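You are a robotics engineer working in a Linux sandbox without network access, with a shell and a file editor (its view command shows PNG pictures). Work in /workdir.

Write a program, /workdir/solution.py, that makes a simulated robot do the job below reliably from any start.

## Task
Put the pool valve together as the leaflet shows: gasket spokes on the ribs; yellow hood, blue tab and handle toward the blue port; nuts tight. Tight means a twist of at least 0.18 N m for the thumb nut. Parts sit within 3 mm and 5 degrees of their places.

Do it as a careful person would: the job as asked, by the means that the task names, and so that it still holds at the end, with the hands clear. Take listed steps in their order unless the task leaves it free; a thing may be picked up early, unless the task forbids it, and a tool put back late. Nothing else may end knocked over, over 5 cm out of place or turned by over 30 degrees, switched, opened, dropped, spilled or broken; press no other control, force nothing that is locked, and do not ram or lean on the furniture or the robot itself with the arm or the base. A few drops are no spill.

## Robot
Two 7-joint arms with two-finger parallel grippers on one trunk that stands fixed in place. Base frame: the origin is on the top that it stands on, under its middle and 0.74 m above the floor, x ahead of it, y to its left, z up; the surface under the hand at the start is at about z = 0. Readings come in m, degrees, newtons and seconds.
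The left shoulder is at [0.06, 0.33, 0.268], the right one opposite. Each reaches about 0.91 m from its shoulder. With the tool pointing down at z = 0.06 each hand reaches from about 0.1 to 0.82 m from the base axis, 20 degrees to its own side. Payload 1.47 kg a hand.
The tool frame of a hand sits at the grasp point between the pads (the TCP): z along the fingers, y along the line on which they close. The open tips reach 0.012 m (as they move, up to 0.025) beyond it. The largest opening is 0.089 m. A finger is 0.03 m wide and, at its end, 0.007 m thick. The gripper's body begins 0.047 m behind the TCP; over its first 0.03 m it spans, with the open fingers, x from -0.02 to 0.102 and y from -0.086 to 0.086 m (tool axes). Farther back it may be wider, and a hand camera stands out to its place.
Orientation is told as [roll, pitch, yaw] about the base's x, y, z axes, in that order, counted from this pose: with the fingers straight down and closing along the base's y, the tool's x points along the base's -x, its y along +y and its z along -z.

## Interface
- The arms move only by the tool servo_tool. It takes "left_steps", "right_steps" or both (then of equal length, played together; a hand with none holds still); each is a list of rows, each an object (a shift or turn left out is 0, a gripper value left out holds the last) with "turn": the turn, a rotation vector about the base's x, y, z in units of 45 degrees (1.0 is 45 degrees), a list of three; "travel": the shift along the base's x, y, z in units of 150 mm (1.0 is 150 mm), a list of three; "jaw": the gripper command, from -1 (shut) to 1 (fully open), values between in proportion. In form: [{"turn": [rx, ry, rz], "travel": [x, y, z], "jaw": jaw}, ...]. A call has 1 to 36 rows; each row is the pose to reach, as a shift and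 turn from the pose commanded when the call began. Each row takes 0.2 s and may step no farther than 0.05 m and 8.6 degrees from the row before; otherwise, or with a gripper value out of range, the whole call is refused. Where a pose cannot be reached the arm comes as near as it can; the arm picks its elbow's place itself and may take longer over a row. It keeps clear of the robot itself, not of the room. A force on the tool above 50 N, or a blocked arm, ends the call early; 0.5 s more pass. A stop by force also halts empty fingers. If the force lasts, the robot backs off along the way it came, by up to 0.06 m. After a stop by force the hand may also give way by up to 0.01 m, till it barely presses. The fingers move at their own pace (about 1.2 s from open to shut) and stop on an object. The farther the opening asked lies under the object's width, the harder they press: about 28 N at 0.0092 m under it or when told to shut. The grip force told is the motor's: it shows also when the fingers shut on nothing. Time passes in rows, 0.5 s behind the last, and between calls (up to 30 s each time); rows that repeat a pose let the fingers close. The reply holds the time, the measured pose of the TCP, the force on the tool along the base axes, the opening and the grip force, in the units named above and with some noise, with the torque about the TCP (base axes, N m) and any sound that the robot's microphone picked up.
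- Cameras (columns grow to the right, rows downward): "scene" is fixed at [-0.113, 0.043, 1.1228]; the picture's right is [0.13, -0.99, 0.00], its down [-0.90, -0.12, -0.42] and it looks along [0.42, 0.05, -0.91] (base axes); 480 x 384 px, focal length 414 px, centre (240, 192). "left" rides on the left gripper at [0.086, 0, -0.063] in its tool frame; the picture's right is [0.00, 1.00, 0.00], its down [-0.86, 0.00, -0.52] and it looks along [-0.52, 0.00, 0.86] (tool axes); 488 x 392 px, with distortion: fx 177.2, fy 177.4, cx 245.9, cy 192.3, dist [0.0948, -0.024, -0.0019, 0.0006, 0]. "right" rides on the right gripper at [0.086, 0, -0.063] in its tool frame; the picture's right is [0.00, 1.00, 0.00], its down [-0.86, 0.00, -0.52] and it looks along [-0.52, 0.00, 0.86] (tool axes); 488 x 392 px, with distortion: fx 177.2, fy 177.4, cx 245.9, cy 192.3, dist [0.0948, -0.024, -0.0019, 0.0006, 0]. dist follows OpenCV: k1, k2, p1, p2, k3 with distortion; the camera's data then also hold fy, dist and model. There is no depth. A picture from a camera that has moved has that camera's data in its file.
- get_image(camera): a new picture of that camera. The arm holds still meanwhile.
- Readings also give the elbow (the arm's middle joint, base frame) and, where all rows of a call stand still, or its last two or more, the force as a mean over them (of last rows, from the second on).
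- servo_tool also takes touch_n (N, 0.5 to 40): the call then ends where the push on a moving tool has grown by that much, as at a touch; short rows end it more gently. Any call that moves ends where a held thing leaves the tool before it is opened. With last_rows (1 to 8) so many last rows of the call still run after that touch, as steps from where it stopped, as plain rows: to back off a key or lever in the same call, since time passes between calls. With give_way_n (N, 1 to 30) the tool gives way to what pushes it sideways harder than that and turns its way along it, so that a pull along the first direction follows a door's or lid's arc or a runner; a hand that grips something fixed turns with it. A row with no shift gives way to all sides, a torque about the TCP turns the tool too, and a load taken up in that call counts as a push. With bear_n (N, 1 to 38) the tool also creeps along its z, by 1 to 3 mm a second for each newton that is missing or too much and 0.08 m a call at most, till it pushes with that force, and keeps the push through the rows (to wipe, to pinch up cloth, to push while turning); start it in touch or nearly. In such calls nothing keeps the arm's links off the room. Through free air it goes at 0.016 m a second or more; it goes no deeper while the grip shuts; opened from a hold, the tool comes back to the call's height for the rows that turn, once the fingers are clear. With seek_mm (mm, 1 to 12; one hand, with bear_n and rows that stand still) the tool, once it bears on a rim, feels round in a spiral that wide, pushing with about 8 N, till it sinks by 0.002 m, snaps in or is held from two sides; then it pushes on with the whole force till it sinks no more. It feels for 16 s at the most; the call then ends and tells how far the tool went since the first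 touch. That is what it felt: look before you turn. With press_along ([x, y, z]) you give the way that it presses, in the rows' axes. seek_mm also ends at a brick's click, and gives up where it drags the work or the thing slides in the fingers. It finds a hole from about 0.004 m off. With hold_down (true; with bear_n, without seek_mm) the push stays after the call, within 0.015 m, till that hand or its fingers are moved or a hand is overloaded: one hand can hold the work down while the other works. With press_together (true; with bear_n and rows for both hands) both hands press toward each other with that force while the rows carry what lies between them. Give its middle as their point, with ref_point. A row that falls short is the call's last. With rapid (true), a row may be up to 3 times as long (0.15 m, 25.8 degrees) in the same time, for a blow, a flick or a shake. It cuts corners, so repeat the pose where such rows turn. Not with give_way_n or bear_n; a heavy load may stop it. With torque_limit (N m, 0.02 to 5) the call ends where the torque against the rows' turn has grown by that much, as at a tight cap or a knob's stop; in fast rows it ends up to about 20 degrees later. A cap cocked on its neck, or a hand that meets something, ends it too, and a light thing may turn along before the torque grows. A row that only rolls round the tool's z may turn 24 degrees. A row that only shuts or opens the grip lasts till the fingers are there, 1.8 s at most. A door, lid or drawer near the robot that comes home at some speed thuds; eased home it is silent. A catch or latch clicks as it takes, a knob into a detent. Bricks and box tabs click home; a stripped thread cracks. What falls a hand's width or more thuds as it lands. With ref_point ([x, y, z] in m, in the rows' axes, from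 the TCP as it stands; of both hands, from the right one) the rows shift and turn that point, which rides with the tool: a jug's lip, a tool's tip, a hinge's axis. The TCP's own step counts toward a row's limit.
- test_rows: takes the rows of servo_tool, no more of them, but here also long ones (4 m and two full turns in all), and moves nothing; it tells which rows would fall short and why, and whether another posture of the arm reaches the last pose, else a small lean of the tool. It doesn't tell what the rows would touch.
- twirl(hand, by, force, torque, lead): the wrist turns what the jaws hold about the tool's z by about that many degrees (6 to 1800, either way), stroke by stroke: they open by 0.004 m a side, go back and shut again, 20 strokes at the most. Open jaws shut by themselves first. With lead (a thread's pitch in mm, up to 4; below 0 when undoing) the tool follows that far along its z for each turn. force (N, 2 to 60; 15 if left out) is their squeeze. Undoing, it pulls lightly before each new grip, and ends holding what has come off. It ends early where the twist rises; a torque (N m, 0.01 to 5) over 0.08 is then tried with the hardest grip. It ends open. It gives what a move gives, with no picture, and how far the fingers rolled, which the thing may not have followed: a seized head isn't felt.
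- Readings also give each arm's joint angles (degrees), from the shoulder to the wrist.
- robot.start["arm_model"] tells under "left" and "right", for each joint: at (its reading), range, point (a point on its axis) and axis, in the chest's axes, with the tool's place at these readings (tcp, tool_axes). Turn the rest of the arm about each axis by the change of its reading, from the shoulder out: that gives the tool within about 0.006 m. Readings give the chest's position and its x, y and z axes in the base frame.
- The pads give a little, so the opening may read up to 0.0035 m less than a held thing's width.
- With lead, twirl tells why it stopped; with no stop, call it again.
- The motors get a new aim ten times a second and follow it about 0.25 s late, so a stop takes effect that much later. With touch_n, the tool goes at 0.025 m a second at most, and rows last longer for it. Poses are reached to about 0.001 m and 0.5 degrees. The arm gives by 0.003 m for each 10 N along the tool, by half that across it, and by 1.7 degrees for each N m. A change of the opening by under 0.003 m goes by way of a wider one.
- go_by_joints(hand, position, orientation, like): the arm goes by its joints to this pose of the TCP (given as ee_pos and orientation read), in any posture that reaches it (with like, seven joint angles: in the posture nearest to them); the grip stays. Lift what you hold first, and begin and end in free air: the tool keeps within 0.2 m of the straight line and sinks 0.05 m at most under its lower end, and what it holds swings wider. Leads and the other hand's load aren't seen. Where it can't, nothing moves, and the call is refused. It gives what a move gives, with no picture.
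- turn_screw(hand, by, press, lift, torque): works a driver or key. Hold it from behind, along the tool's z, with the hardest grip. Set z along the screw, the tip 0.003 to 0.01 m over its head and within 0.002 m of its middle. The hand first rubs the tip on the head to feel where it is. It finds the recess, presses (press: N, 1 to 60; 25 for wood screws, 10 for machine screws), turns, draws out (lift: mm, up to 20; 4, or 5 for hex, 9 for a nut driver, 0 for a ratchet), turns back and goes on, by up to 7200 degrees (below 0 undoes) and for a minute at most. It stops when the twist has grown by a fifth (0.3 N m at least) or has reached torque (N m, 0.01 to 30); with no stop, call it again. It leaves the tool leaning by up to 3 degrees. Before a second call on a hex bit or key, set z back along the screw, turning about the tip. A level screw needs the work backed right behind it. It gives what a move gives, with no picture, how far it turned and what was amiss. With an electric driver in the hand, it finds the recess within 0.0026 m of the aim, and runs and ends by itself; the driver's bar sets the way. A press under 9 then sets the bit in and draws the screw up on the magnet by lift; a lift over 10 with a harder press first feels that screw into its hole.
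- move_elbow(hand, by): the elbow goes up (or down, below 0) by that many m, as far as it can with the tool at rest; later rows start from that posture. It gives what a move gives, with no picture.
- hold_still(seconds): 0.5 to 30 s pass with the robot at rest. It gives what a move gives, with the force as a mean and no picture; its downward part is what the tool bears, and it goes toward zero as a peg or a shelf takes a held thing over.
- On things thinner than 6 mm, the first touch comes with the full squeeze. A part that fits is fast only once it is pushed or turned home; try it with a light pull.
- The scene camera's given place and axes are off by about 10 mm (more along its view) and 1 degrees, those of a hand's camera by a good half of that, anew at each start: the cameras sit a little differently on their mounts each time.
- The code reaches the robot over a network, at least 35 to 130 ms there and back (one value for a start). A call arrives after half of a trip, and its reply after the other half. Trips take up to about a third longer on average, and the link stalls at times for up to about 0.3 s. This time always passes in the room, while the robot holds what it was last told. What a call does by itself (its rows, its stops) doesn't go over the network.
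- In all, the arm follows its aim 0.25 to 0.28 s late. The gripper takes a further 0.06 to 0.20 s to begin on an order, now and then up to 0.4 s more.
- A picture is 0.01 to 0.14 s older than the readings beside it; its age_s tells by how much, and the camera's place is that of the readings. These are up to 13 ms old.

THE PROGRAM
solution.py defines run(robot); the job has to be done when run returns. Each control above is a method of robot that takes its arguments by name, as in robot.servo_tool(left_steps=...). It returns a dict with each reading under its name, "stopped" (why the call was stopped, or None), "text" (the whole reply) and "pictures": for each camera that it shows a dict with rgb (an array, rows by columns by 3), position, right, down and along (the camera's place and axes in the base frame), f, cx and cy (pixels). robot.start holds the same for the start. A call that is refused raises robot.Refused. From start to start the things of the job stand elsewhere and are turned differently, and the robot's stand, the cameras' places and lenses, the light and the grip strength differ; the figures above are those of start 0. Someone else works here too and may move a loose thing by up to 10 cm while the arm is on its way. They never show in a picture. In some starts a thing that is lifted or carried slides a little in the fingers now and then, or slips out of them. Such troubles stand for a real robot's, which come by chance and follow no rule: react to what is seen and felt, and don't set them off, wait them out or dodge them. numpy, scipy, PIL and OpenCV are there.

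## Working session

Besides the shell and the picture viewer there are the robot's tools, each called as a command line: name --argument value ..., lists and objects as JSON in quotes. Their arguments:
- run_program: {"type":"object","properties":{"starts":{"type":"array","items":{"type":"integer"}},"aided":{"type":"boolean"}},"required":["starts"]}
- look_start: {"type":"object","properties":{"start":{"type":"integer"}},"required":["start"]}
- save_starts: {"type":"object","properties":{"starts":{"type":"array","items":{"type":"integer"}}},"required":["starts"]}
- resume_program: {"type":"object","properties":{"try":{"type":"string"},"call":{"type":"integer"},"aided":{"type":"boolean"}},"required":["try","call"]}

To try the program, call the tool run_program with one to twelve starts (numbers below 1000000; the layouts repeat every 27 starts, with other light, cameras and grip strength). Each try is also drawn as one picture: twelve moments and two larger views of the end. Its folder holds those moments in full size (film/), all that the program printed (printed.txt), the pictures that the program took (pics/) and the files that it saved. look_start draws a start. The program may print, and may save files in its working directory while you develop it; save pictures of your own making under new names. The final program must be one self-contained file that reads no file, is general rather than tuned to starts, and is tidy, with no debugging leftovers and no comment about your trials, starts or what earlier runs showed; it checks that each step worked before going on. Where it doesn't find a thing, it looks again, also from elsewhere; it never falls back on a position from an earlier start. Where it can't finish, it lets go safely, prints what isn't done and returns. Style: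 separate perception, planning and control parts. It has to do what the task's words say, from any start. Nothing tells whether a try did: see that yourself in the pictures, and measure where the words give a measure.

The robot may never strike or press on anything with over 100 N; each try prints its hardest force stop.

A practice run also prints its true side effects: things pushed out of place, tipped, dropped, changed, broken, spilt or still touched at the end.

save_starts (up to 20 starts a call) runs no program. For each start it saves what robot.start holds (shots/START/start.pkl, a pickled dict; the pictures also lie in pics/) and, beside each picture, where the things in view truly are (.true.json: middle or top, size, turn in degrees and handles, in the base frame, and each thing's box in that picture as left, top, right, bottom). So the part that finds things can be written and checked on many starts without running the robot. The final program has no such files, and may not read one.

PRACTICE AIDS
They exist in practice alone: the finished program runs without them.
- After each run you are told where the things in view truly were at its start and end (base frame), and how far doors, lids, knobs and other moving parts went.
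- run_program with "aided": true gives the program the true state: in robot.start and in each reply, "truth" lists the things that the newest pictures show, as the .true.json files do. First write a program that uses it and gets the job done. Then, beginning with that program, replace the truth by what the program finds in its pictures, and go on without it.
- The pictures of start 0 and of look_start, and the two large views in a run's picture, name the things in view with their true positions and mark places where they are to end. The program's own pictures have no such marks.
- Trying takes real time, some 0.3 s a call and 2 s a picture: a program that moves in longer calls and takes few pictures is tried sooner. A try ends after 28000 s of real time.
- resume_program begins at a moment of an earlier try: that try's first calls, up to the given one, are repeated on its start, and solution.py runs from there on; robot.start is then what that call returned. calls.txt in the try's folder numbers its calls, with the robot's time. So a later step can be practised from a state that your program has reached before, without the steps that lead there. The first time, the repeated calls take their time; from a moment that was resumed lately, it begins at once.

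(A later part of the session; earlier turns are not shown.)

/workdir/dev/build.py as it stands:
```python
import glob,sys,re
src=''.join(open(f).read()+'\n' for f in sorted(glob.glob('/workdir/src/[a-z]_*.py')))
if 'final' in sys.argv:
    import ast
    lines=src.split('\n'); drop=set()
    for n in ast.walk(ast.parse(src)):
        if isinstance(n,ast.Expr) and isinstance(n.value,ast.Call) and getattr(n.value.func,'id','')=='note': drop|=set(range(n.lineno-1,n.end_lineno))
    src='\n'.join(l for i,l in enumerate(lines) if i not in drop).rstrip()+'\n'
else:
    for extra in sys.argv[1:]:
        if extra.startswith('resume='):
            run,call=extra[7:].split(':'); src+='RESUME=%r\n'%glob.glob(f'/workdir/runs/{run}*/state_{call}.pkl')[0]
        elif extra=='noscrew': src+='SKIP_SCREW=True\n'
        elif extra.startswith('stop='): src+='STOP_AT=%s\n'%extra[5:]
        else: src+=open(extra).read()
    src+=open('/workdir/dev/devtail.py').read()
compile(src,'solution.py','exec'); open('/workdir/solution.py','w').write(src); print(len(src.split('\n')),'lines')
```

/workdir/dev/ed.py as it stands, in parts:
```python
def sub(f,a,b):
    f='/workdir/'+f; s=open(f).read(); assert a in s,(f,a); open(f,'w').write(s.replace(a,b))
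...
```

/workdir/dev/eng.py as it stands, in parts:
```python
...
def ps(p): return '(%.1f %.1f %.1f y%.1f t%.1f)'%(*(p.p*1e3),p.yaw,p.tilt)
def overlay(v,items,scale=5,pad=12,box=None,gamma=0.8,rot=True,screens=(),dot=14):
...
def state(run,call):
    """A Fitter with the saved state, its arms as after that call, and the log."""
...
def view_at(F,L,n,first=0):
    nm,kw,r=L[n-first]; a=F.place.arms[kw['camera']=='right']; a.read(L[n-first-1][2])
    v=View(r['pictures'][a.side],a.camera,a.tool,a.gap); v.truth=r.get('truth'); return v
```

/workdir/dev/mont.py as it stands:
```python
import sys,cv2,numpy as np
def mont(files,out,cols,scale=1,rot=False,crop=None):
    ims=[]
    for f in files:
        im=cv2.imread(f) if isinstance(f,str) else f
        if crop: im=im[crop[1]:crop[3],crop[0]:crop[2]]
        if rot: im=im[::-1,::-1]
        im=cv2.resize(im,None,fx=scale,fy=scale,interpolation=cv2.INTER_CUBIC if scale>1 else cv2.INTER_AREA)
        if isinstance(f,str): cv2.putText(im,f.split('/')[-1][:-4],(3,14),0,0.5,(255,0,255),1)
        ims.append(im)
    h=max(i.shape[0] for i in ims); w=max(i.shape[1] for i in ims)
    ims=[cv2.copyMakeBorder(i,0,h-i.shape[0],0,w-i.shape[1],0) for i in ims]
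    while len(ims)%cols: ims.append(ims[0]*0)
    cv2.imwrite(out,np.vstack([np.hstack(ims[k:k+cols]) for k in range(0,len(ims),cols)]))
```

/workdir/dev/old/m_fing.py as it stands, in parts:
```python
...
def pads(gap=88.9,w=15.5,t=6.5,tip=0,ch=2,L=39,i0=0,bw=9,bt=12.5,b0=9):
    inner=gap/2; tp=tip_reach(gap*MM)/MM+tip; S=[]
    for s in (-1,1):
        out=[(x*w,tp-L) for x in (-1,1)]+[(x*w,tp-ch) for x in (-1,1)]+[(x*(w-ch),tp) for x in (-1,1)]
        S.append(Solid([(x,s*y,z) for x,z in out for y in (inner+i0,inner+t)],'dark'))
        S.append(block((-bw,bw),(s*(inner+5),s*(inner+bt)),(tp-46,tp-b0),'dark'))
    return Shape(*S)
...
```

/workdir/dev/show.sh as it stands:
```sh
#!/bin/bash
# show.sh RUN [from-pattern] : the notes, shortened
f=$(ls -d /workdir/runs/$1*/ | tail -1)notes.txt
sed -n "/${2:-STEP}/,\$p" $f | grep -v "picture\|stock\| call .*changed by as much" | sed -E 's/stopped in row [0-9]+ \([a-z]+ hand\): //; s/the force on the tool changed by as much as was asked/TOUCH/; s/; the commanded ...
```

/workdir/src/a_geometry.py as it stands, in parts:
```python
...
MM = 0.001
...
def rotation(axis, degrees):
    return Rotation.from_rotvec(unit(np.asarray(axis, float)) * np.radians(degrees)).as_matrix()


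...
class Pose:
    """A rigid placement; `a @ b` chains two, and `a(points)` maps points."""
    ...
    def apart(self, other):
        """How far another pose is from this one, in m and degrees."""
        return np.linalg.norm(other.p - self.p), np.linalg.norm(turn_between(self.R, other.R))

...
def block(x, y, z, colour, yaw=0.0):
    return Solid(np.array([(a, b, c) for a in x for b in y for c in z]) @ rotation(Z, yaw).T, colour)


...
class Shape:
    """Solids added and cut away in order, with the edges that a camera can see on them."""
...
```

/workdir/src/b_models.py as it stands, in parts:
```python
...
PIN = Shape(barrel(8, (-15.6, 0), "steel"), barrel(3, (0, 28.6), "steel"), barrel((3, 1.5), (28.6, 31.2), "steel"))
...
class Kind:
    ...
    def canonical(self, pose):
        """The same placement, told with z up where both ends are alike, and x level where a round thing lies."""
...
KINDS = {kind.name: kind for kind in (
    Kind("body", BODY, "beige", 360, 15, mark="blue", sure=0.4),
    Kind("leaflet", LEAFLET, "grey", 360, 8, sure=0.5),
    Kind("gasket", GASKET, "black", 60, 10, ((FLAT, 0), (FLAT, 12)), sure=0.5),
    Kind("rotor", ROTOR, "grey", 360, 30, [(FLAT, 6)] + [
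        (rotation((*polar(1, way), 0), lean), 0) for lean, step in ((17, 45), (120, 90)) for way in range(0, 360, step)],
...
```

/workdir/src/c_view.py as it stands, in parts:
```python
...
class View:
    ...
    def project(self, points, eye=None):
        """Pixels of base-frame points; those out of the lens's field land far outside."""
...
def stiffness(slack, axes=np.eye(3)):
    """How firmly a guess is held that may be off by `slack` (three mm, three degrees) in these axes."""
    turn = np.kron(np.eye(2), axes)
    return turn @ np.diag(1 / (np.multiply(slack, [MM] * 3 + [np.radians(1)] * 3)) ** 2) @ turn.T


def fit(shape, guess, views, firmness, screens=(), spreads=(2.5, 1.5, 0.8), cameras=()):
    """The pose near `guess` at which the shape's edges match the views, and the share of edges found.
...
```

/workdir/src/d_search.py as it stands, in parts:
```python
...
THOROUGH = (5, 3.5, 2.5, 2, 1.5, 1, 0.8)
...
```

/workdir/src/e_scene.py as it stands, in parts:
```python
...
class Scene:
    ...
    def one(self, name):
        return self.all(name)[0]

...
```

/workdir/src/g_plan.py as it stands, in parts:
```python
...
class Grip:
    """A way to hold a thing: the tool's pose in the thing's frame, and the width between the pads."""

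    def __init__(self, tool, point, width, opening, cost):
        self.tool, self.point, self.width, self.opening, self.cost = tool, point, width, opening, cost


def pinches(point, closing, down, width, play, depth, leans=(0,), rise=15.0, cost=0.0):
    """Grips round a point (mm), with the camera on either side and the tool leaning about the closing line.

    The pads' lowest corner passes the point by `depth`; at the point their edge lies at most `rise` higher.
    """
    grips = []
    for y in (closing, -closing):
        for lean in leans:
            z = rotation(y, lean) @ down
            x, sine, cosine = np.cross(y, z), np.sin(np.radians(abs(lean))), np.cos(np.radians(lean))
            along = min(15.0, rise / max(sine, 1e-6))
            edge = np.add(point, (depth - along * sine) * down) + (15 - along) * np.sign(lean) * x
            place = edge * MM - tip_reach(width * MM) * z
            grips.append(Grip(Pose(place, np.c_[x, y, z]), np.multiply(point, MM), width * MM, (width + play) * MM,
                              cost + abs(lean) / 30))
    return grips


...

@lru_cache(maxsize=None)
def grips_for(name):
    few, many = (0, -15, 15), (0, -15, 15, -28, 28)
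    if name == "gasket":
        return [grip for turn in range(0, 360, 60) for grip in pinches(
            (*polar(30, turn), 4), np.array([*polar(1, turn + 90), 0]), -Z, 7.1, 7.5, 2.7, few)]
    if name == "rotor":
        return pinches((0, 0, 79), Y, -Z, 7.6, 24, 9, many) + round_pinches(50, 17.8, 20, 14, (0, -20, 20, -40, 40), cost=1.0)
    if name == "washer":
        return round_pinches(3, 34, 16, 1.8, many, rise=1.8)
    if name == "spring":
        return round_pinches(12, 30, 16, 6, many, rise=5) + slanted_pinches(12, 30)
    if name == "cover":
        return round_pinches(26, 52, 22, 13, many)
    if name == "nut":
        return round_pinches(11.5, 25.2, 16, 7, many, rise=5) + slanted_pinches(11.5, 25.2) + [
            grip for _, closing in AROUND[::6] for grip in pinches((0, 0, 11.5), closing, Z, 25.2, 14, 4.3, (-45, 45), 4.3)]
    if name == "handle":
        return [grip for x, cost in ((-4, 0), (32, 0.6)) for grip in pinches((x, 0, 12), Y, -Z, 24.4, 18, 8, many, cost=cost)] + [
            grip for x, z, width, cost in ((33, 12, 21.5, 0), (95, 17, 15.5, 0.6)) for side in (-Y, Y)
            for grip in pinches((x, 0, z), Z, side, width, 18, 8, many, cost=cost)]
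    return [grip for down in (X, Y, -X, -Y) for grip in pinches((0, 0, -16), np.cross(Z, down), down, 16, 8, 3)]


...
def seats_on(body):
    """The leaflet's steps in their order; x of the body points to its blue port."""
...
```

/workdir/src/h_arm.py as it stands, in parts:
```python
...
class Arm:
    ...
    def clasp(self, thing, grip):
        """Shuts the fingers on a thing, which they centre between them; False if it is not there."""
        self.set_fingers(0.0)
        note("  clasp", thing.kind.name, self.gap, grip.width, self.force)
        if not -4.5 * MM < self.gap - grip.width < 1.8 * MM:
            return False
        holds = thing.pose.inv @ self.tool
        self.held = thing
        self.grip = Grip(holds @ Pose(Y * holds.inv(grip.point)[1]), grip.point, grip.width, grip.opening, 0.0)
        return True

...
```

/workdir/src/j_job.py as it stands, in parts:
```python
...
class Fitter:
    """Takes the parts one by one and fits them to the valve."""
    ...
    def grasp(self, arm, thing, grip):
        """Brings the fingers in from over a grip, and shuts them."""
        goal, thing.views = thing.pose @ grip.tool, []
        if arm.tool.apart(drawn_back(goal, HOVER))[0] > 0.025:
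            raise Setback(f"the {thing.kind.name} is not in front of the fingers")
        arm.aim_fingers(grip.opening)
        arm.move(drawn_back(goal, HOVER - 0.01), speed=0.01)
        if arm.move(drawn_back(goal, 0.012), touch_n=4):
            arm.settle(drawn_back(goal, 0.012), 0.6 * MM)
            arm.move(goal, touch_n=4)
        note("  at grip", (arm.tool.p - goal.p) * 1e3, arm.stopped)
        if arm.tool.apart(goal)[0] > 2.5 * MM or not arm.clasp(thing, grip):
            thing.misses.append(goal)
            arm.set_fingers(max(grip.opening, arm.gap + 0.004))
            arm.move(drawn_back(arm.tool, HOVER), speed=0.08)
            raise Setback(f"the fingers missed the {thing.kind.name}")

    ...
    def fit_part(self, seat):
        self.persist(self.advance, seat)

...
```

View /tmp/a.png

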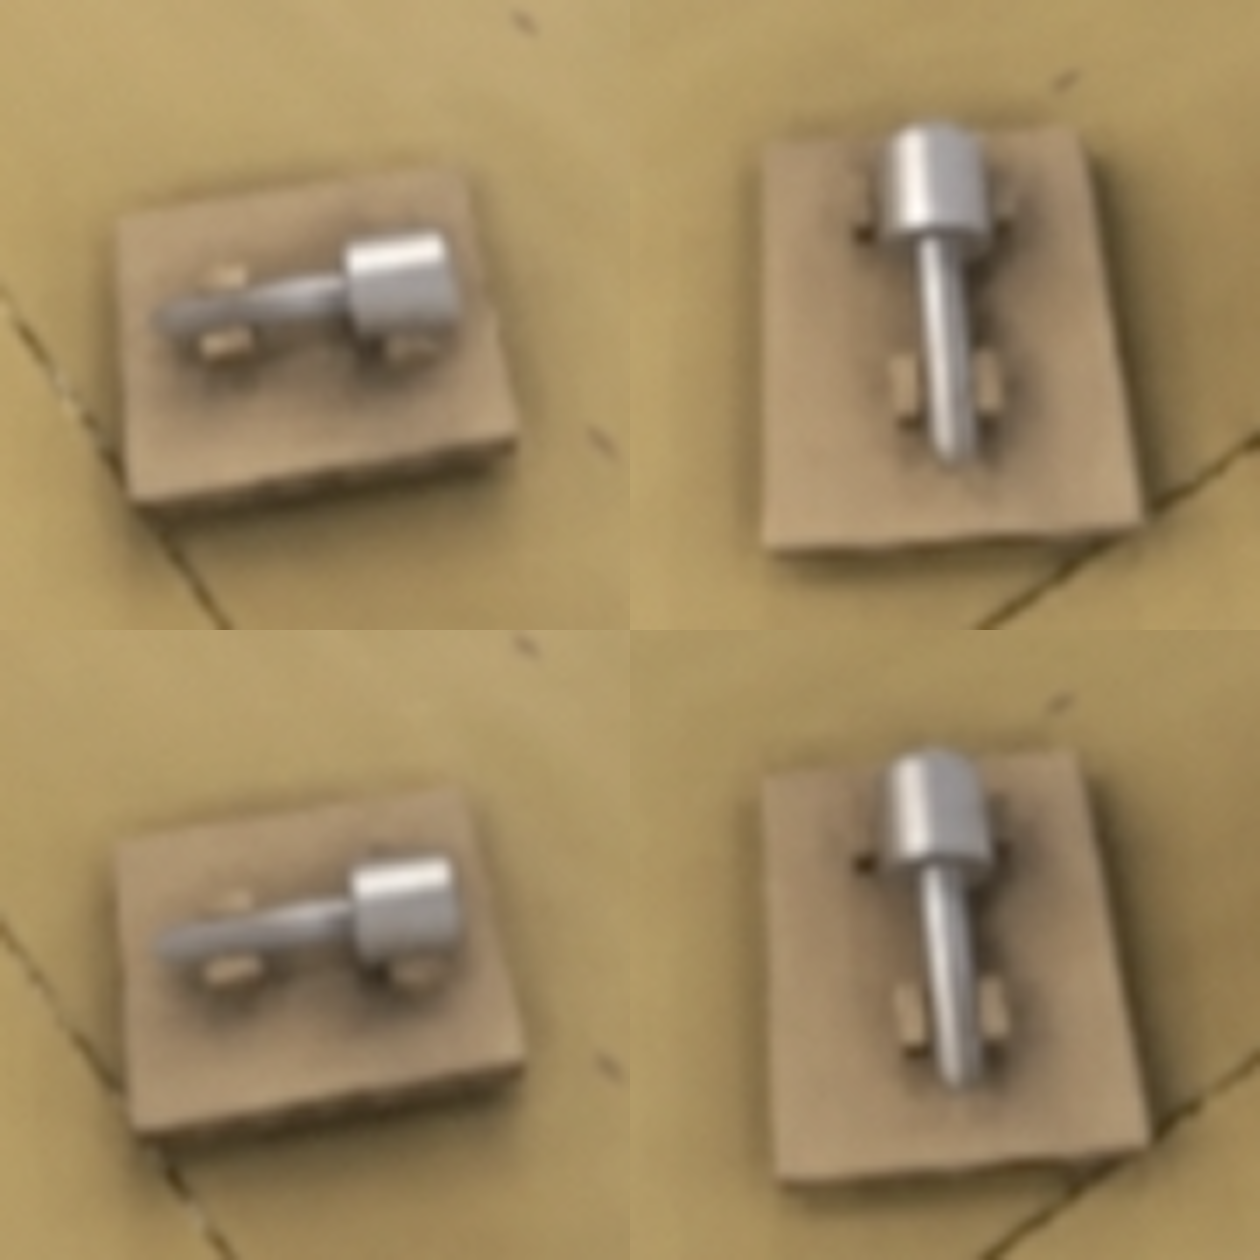

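```bash
cd /workdir/dev; cat > t16.py <<'E'
from eng import *
F,L=state('016',508)
idx=[i for i,(n,kw,r) in enumerate(L) if n=='get_image' and i>508-425][:6]
V=[view_at(F,L,i+425,425) for i in idx]
def holder(a,b,top,xi=8.6,xo=12):
    return Shape(block((-25,25),(-18,-8),(-22.2,37.8),'wood'),*[block((s*xi,s*xo),(-8,top),(a,b),'wood') for s in(-1,1)],*[block((s*3.6,s*7),(-8,0),(17,25),'wood') for s in(-1,1)])
pin=KINDS['pin'].canonical(Pose((0.4225,-0.1623,0.018),rotation(Z,62)@rotation(X,90)))
print(pin.R, pin(PIN.middle))
H=holder(-12,-4,0)
hp,s=fit(H,pin,V,stiffness((3,3,3,.1,.1,3)),[(PIN,pin)],THOROUGH); print(ps(hp),s)
pp,s=fit(PIN,pin,V,stiffness((3,3,3,.1,.1,3)),[],THOROUGH); print(ps(pp),s)
ims=[]
for v in V[:2]:
    c=v.project(np.array([0.429,-0.166,0.012])); b=[int(c[0]-32),int(c[1]-32),int(c[0]+32),int(c[1]+32)]
    ims.append(overlay(v,[],10,box=b)); ims.append(overlay(v,[(H,hp),(PIN,pp)],10,box=b,dot=24))
mont(ims,'/tmp/a.png',2,1.0)
E
python3 t16.py
```

```text
[[ 0.47 -0.    0.88]
 [ 0.88  0.   -0.47]
 [-0.    1.    0.  ]] [ 0.43 -0.17  0.02]
(422.2 -162.0 16.6 y61.8 t89.9) 0.3981277296722684
(422.7 -161.9 16.0 y61.5 t90.0) 0.39744224214221113
```

View /tmp/a.png

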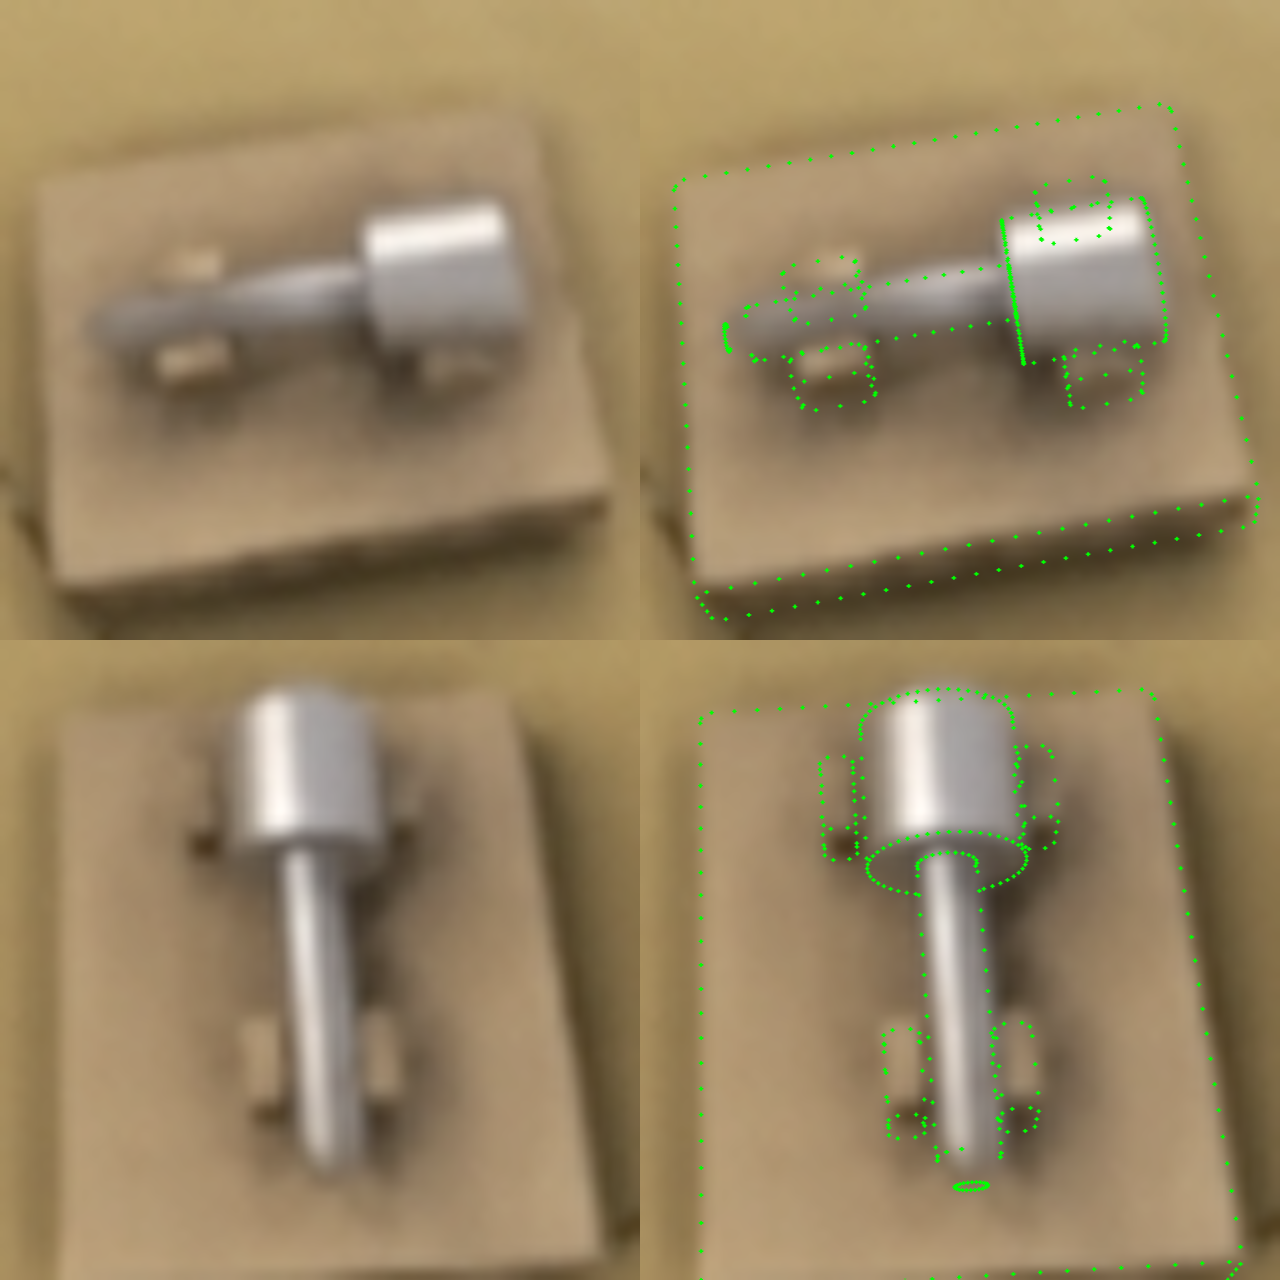

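```bash
cd /workdir/dev; cat > /tmp/e1.py <<'E'
import sys; sys.path.append('/workdir/dev')
from ed import *
g='src/g_plan.py'; j='src/j_job.py'; h='src/h_arm.py'
sub(g,'''    """A way to hold a thing: the tool's pose in the thing's frame, and the width between the pads."""

    def __init__(self, tool, point, width, opening, cost):
        self.tool, self.point, self.width, self.opening, self.cost = tool, point, width, opening, cost
''','''    """A way to hold a thing: the tool's pose in the thing's frame, and the width between the pads.

    It still holds if the fingers come to a stop up to `spare` short of that pose.
    """

    def __init__(self, tool, point, width, opening, spare=0.0, cost=0.0):
        self.tool, self.point, self.width, self.opening, self.spare, self.cost = tool, point, width, opening, spare, cost
''')
sub(g,'''                              cost + abs(lean) / 30))''','''                              max(2.5, 0.7 * min(depth, 8)) * MM, cost + abs(lean) / 30))''')
sub(g,'''    return [grip for down in (X, Y, -X, -Y) for grip in pinches((0, 0, -16), np.cross(Z, down), down, 16, 8, 3)]
''','''    return [grip for down in (X, Y, -X, -Y) for grip in over_cheeks(down)]
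''')
sub(g,'''@lru_cache(maxsize=None)
def grips_for(name):''','''def over_cheeks(down):
    """Grips on the back of the pin's head, which lean so that the pads pass over the cheeks of its cradle."""
    grips = [grip for grip in pinches((0, 0, -16), np.cross(Z, down), down, 16, 5, 7, (-18, 18)) if grip.tool.R[2, 2] > 0]
    for grip in grips:
        grip.cost += 0.5 * (grip.tool.R[2, 0] < 0)
    return grips


@lru_cache(maxsize=None)
def grips_for(name):''')
sub(h,"grip.point, grip.width, grip.opening, 0.0)","grip.point, grip.width, grip.opening)")
sub(j,"arm.tool.apart(goal)[0] > 2.5 * MM or","arm.tool.apart(goal)[0] > grip.spare or")
E
python3 /tmp/e1.py; cat ed.py; cd ..; python3 dev/build.py resume=016_start0:508; cat > /tmp/x_pin.py <<'E'

def _experiment(self):
    for seat in seats_on(self.scene.one("body").pose)[10:]: self.fit_part(seat)
Fitter.assemble = _experiment
E
python3 dev/build.py resume=016_start0:508 /tmp/x_pin.py
```

```text
def sub(f,a,b):
    f='/workdir/'+f; s=open(f).read(); assert a in s,(f,a); open(f,'w').write(s.replace(a,b))
def cut(f,a,b,new):
    f='/workdir/'+f; s=open(f).read(); i=s.index(a); j=s.index(b,i) if b else len(s); open(f,'w').write(s[:i]+new+s[j:])
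2007 lines
2011 lines
```

resume_program --try "016_start0" --call 508 --aided true

```text
start 0: the program ran to its end; ended at 2635 s after 872 calls; force stops 0; side effects: none; picture: runs/017_start0/film.png
truly, at the start (base frame, m): spoked gasket middle [0.263, 0.294, 0.016], turned -37.0 degrees; thrust washer middle [0.22, 0.024, 0.003], turned 65.0 degrees; valve spring middle [0.468, 0.414, 0.012], turned 89.0 degrees; valve cover middle [0.236, -0.152, 0.021], turned 110.0 degrees; valve handle middle [0.47, 0.216, 0.013], turned -53.0 degrees; handle pin middle [0.429, -0.166, 0.018], turned -118.0 degrees; thumb nut middle [0.409, -0.441, 0.009], turned -94.0 degrees; thumb nut middle [0.525, -0.242, 0.009], turned 28.0 degrees; thumb nut middle [0.442, -0.358, 0.009], turned 146.0 degrees; thumb nut middle [0.291, -0.344, 0.009], turned -170.0 degrees; leaflet middle [0.676, 0.046, 0.133], turned -86.0 degrees; pin holder middle [0.429, -0.166, 0.009], turned -118.0 degrees; handle rest middle [0.48, -0.074, 0.017], turned -90.0 degrees
truly, at the end (base frame, m): valve cover middle [0.34, 0.091, 0.106], turned -90.0 degrees; valve handle middle [0.341, 0.055, 0.127], turned -90.0 degrees; handle pin middle [0.3, 0.133, 0.101], turned 115.0 degrees; thumb nut middle [0.409, -0.441, 0.009], turned -94.0 degrees; thumb nut middle [0.393, 0.047, 0.101], turned 38.0 degrees; thumb nut middle [0.447, -0.367, 0.009], turned 19.0 degrees; thumb nut middle [0.287, 0.153, 0.101], turned -130.0 degrees; rotor rest middle [0.301, 0.486, 0.011], turned -89.0 degrees; pin holder middle [0.431, -0.167, 0.009], turned -120.0 degrees; gasket rest middle [0.303, 0.317, 0.006], turned -112.0 degrees; handle rest middle [0.48, -0.074, 0.017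], turned -90.0 degrees
Setback: there is no way to take the pin as it seems to lie.
Setback: the pin slipped out of the fingers.
Setback: there is no way to take the pin as it seems to lie.
Setback: there is no way to take the pin as it seems to lie.
Setback: there is no way to take the pin as it seems to lie.
Setback: there is no way to take the pin as it seems to lie.
Setback: there is no way to take the pin as it seems to lie.
Setback: there is no way to take the pin as it seems to lie.
Setback: there is no way to take the pin as it seems to lie.
Setback: there is no way to take the pin as it seems to lie.
Stopped: too many setbacks. Not done: find the valve and its parts.
END clock 2635 real 1982
```

```bash
cd /workdir; W=220 dev/show.sh 017 STEP | head -90
```

```text
 0.0 STEP 10 pin after call 508 
 0.0 choose pin (422.9 -162.0 17.1 y62.1 t88.7) to_seat 7.729 right (401.5 -150.7 38.0 y-27.9 t160.7) 
 929.1 travel left (185.1 546.5 300.0 y60.0 t175.0) [0.0013 0.3395] [-16. -60. -27. 145. -25. 88. 29.] [-60. -51. -0. 146. -0. 80. -0.] 
 931.7 travel right (378.2 -138.3 113.6 y52.6 t160.7) [0.0013 0.1143] [-1. -16. 40. 154. -15. 31. -1.] [35. -12. 2. 153. -31. 34. 11.] 
 932.8 track pin 0.6746 (424.5 -175.6 -3.6 y63.2 t86.4) 1 | err [2.4 -13.1 -21.2] true y-118 t90
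 932.8 SETBACK there is no way to take the pin as it seems to lie 
 938.8 travel right (447.3 -191.5 165.4 y-37.9 t170.0) [0.001 0.1542] [-19. -12. 42. 140. -0. 45. 60.] [23. -10. 1. 140. -12. 46. 69.] 
 943.9 travel right (434.2 -159.1 165.4 y82.1 t170.0) [0.0008 0.1288] [1. -10. 20. 140. 17. 46. -73.] [22. -10. -1. 140. 12. 46. -69.] 
 945.0 find pin [0.4314 -0.1791 -0.0032] 0.6966 (423.1 -162.2 17.1 y61.3 t89.0) | err [0.9 0.1 -0.7] true y-118 t90
 945.0 choose pin (423.1 -162.2 17.1 y61.3 t89.0) to_seat 7.689 right (401.9 -150.6 38.2 y-28.7 t161.0) | err [0.9 0.1 -0.7] true y-118 t90
 947.4 travel right (379.1 -138.1 113.8 y51.8 t161.0) [0.0012 0.2741] [-9. -17. 48. 154. -9. 31. -5.] [35. -12. 2. 153. -30. 35. 11.] 
 948.5 track pin 0.6132 (424.5 -170.3 8.0 y60.0 t99.2) 1 | err [2.1 -8.1 -11.2] true y-118 t90
 948.5 choose pin (424.5 -170.3 8.0 y60.0 t99.2) to_seat 8.659 right (407.2 -160.3 33.1 y-30.0 t171.2) | err [2.1 -8.1 -11.2] true y-118 t90
 950.0 travel right (396.6 -154.2 112.1 y50.1 t171.2) [0.0006 0.3234] [-8. -12. 39. 150. -1. 35. -19.] [30. -9. 1. 149. -13. 36. -10.] 
 951.1 track pin 0.6363 (422.6 -162.4 16.2 y60.0 t89.9) 2 | err [0.4 -0.3 -1.8] true y-118 t90
 951.1 choose pin (422.6 -162.4 16.2 y60.0 t89.9) to_seat 8.026 right (402.0 -150.4 37.7 y-30.0 t161.9) | err [0.4 -0.3 -1.8] true y-118 t90
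 952.8 travel right (380.5 -138.0 113.7 y50.4 t161.9) [0.001 0.343] [-8. -16. 47. 153. -10. 32. -4.] [35. -11. 2. 152. -29. 35. 10.] 
 953.9 track pin 0.6121 (422.7 -162.2 16.5 y59.3 t89.2) 3 | err [0.4 -0.2 -1.4] true y-118 t90
 957.2 travel right (382.5 -138.4 103.9 y-30.7 t161.2) [0.0011 0.5112] [-27. -22. 68. 153. 5. 29. 68.] [35. -9. 2. 152. -32. 34. 94.] 
 958.4 track pin 0.6403 (422.8 -161.8 16.8 y60.2 t89.6) 3 | err [0.6 0.3 -1.2] true y-118 t90
 963.3 settled [0.0002 0.0004 -0.0002] [-0.0061 -0.0107 0.1049] 
 964.7 at grip [-0.7 0.01 1.59] TOUCH 
 965.9 clasp pin 0.015 0.016 [0.05 0.21 0.4 ] 
 970.6 travel right (265.6 100.0 187.1 y-0.0 t162.2) [0.0016 0.2952] [-21. -19. 89. 127. 3. 47. 67.] [71. -1. 0. 124. -21. 53. 83.] 
 971.7 regard pin (291.4 100.8 161.1 y89.0 t92.1) 0.4634 [1.51 -0.24 2.74] [-0.24 -2.14 0.68] | err [0.2 0.7 -3.2] true y-91 t90
 971.7 loose pin (291.5 100.9 161.5 y88.9 t94.3) 0.4686 [1.73 -0.25 2.4 ] [-0.31 -4.4 0.76] | err [0.3 0.7 -3.1] true y-91 t90
 974.3 settled [-0.0002 0.0001 0. ] [-0.1872 0.1412 0.1595] 
 975.7 insert [-30.02 0.64 -0.64] [0.2833 0.1471 0.1295] [-1. 0.9 -0.3] TOUCH 
 976.8 regard pin (298.1 100.1 139.0 y89.7 t91.4) 0.4217 [0.5098 0.273 -0.7157] [-0.16 -1.27 0.41] | err [0.9 0.1 -3.2] true y-91 t87
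 976.8 loose pin (299.7 100.0 143.3 y89.1 t82.0) 0.4252 [3.5 0.4 -4.23] [-0.31 8.18 1.02] | err [2.5 -0.2 2.4] true y-91 t87
 976.8 insert [-29.78 0.11 0.1 ] [0.16 1.42 -0.34] [-0.78 0.36 -0.39] 
 976.8 insert [-29.78 0.11 0.1 ] [0.16 1.42 -0.34] [-0.78 0.36 -0.39] 
 978.2 insert [-29.62 0.11 0.05] [0.16 1.52 -0.34] [-1.3 0.5 -1. ] TOUCH 
 981.7 call 547 servo_tool the held thing left the tool [] 
 981.7 SETBACK the pin slipped out of the fingers 
 987.4 travel right (301.6 -394.7 300.0 y-15.0 t175.0) [0.0005 0.4534] [-18. -51. 2. 146. 1. 80. -1.] [-15. -51. -0. 146. -0. 80. -0.] 
 991.8 travel left (308.4 80.4 225.4 y-102.3 t170.0) [0.0007 0.3155] [41. -26. -1. 144. 10. 58. -67.] [41. -27. -1. 144. 10. 58. -67.] 
 996.9 travel left (331.9 106.2 225.4 y17.7 t170.0) [0.001 0.2233] [13. -31. 28. 144. 7. 58. 53.] [43. -27. 1. 144. -10. 58. 67.] 
 998.0 find pin [0.3127 0.1001 0.1408] 0.5831 (434.5 109.7 77.4 y-3.5 t99.1) | err [134.1 -30.9 -24.8] true y115 t90
1012.1 travel left (434.3 113.6 159.9 y-91.4 t170.0) [0.0009 0.3601] [25. -5. 1. 136. 13. 45. -74.] [27. -8. -0. 132. 11. 52. -72.] 
1017.7 travel left (423.9 96.5 159.9 y28.6 t170.0) [0.0007 0.2227] [16. -5. 20. 136. -10. 45. 72.] [36. -8. 0. 132. -11. 52. 72.] 
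1018.8 track pin 0.5372 (438.0 101.8 77.3 y176.8 t100.9) 2 | err [138.4 -23.6 -25.2] true y115 t90
1024.3 travel left (336.8 80.1 225.4 y-99.4 t170.0) [0.0011 0.1577] [37. -22. 0. 141. 11. 57. -68.] [38. -22. -1. 141. 10. 57. -67.] 
1029.4 travel left (358.9 107.0 225.4 y20.6 t170.0) [0.0008 0.1431] [12. -25. 27. 141. 3. 57. 56.] [40. -22. 1. 141. -10. 57. 67.] 
1030.5 find pin [0.3401 0.1 -0.0006] 0.5749 (436.0 110.9 75.8 y1.9 t89.0) | err [136.3 -29.9 -25.1] true y115 t90
1043.4 travel left (436.5 114.6 159.6 y-91.1 t170.0) [0.0009 0.1432] [24. -4. 3. 135. 13. 46. -74.] [26. -8. -0. 132. 11. 52. -72.] 
1048.8 travel left (426.2 97.5 159.6 y28.9 t170.0) [0.0006 0.3585] [18. -5. 18. 135. -11. 45. 72.] [36. -6. 0. 134. -12. 49. 73.] 
1049.9 track pin 0.5162 (437.4 104.3 77.7 y179.3 t99.5) 2 | err [137.5 -21. -24.6] true y115 t90
1056.1 travel left (163.0 28.2 148.5 y-119.3 t170.0) [0.001 0.0593] [55. -18. 20. 148. -1. 57. -45.] [75. -23. 1. 141. -7. 69. -41.] 
1061.4 travel left (275.5 94.9 148.5 y0.7 t170.0) [0.0007 0.2734] [28. -18. 15. 147. 13. 58. 35.] [44. -19. -1. 146. 8. 61. 40.] 
1062.5 find pin [0.2 0.094 0. ] 0.5339 (296.3 26.8 103.1 y118.3 t89.3) | err [3.2 -102.5 2.2] true y115 t90
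1073.6 travel left (307.3 41.3 186.9 y-110.9 t170.0) [0.0008 0.2798] [46. -17. -1. 143. 12. 51. -73.] [46. -19. -1. 141. 11. 55. -72.] 
1078.9 travel left (291.8 28.7 186.9 y9.1 t170.0) [0.0005 0.3668] [26. -20. 29. 143. 1. 50. 64.] [56. -19. 1. 141. -11. 54. 72.] 
1080.0 track pin 0.2732 (296.2 35.2 98.9 y-115.6 t100.2) 2 | err [-10.7 -94.5 -3.5] true y115 t90
1084.5 travel left (449.6 73.9 165.4 y-91.2 t170.0) [0.0017 0.2418] [27. 1. 3. 128. 12. 47. -69.] [30. -3. -0. 125. 11. 53. -68.] 
1089.6 travel left (467.7 103.7 165.4 y28.8 t170.0) [0.001 0.2852] [28. 0. 5. 129. -12. 46. 69.] [32. 1. -0. 129. -12. 46. 69.] 
1090.7 find pin [0.45 0.094 0. ] 0.6939 (369.6 192.3 76.6 y-102.6 t91.4) | err [62. 60.9 -24.6] true y115 t90
1090.7 SETBACK there is no way to take the pin as it seems to lie 
1104.2 travel left (364.0 173.9 165.4 y-84.3 t170.0) [0.0011 0.2045] [41. -25. -18. 153. 1. 46. -61.] [24. -26. -1. 151. 11. 51. -68.] 
1109.6 travel left (378.4 205.7 165.4 y35.7 t170.0) [0.0008 0.2045] [11. -24. 14. 153. -4. 46. 63.] [25. -28. 1. 148. -10. 55. 67.] 
1110.8 find pin [0.362 0.1939 0.0764] 0.4628 (436.6 118.4 73.5 y-179.0 t100.6) | err [136.4 -6.9 -28.9] true y115 t90
1123.2 travel left (436.1 137.6 155.8 y-88.5 t170.0) [0.0017 0.2071] [33. -6. -10. 138. 12. 44. -73.] [24. -10. -1. 134. 11. 52. -72.] 
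1128.7 travel left (426.6 120.0 155.8 y31.5 t170.0) [0.0018 0.1102] [22. -6. 11. 137. -11. 45. 73.] [33. -10. 0. 134. -12. 52. 72.] 
1129.9 track pin 0.518 (440.4 110.8 71.6 y162.0 t99.7) 2 | err [142.8 -14.9 -30.7] true y115 t90
1134.9 travel left (336.8 80.1 225.4 y-99.4 t170.0) [0.0016 0.2331] [46. -23. -8. 141. 7. 56. -64.] [38. -22. -1. 141. 10. 57. -67.] 
1139.9 travel left (358.9 107.0 225.4 y20.6 t170.0) [0.0008 0.3788] [22. -23. 18. 141. -2. 56. 60.] [40. -22. 1. 141. -10. 57. 67.] 
1141.0 find pin [0.3401 0.1 -0.0006] 0.566 (436.1 110.9 76.0 y1.0 t89.0) | err [136.3 -29.9 -24.9] true y115 t90
1153.7 travel left (436.5 114.6 159.8 y-91.1 t170.0) [0.0015 0.4898] [33. -4. -7. 135. 12. 46. -72.] [26. -8. -0. 132. 11. 52. -72.] 
1159.0 travel left (426.1 97.5 159.8 y28.9 t170.0) [0.0007 0.1404] [27. -4. 9. 135. -12. 46. 73.] [36. -6. 0. 134. -12. 49. 73.] 
1160.1 track pin 0.5614 (437.6 101.4 76.4 y179.2 t100.5) 2 | err [137.7 -24. -26. ] true y115 t90
1165.2 travel left (449.6 73.9 165.4 y-91.2 t170.0) [0.0012 0.1318] [26. 1. 4. 129. 12. 46. -69.] [30. 1. 0. 129. 12. 47. -69.] 
1170.3 travel left (467.7 103.7 165.4 y28.8 t170.0) [0.0013 0.286 ] [27. 1. 6. 129. -12. 46. 70.] [32. 1. -0. 129. -12. 46. 69.] 
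1171.4 find pin [0.45 0.094 0. ] 0.5746 (370.3 191.6 76.3 y-102.2 t89.9) | err [62.7 60.2 -24.7] true y115 t90
1183.9 travel left (361.6 204.8 160.0 y-84.3 t170.0) [0.0009 0.5083] [41. -28. -24. 155. -3. 47. -63.] [18. -30. -1. 151. 10. 56. -73.] 
1190.4 travel left (359.9 182.0 160.0 y75.7 t170.0) [0.0008 0.5615] [9. -20. 22. 147. -3. 54. 108.] [31. -22. 1. 144. -10. 62. 113.] 
1191.5 track pin 0.4887 (342.7 198.2 73.1 y101.5 t98.9) 2 | err [50.2 66.8 -29.1] true y115 t90
1196.9 travel left (459.8 305.4 165.4 y-61.0 t170.0) [0.0009 0.3 ] [18. -12. -18. 142. 7. 45. -65.] [1. -12. -1. 142. 12. 46. -69.] 
1202.0 travel left (460.4 340.3 165.4 y59.0 t170.0) [0.0006 0.2451] [0. -12. 2. 142. -12. 45. 69.] [2. -12. 1. 142. -12. 46. 69.] 
1203.1 find pin [0.45 0.323 0. ] 0 
1209.6 travel left (163.0 28.2 148.5 y-119.3 t170.0) [0.0016 0.4247] [57. -18. 19. 148. -2. 57. -44.] [75. -23. 1. 141. -7. 69. -41.] 
1214.8 travel left (275.5 94.9 148.5 y0.7 t170.0) [0.0016 0.4294] [32. -18. 11. 148. 12. 58. 35.] [44. -19. -1. 146. 8. 61. 40.] 
1215.9 find pin [0.2 0.094 0. ] 0.4802 (300.8 22.1 102.9 y78.8 t91.6) | err [8.4 -112.4 1.6] true y115 t90
1227.1 travel left (312.6 31.4 186.3 y-111.2 t170.0) [0.0005 0.1226] [48. -15. -2. 141. 11. 50. -72.] [46. -17. -1. 139. 11. 54. -72.] 
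1232.4 travel left (297.0 18.9 186.3 y8.8 t170.0) [0.0008 0.2955] [31. -17. 25. 141. -3. 50. 66.] [56. -17. 1. 139. -11. 54. 72.] 
1233.5 track pin 0.2718 (312.7 26.4 100.2 y-106.3 t100.2) 2 | err [5.3 -104.5 -2.2] true y115 t90
1236.8 travel left (263.4 282.0 148.5 y-32.9 t170.0) [0.0007 0.4688] [28. -42. -12. 164. -11. 68. -8.] [16. -46. 0. 156. -3. 79. -16.] 
1240.5 travel left (267.2 357.4 148.5 y27.1 t170.0) [0.0008 0.1538] [6. -43. -16. 164. -8. 68. 25.] [-10. -42. -0. 164. 3. 67. 15.] 
1241.7 find pin [0.2 0.323 0. ] 0 
1244.6 travel left (185.1 546.5 300.0 y60.0 t175.0) [0.0004 0.3291] [-20. -58. -24. 145. -22. 86. 26.] [-60. -51. -0. 146. -0. 80. -0.] 
1247.1 travel right (466.8 -146.1 165.4 y-33.4 t170.0) [0.0008 0.3682] [-18. -4. 45. 133. -8. 46. 66.] [28. -3. 0. 133. -12. 46. 69.] 
```

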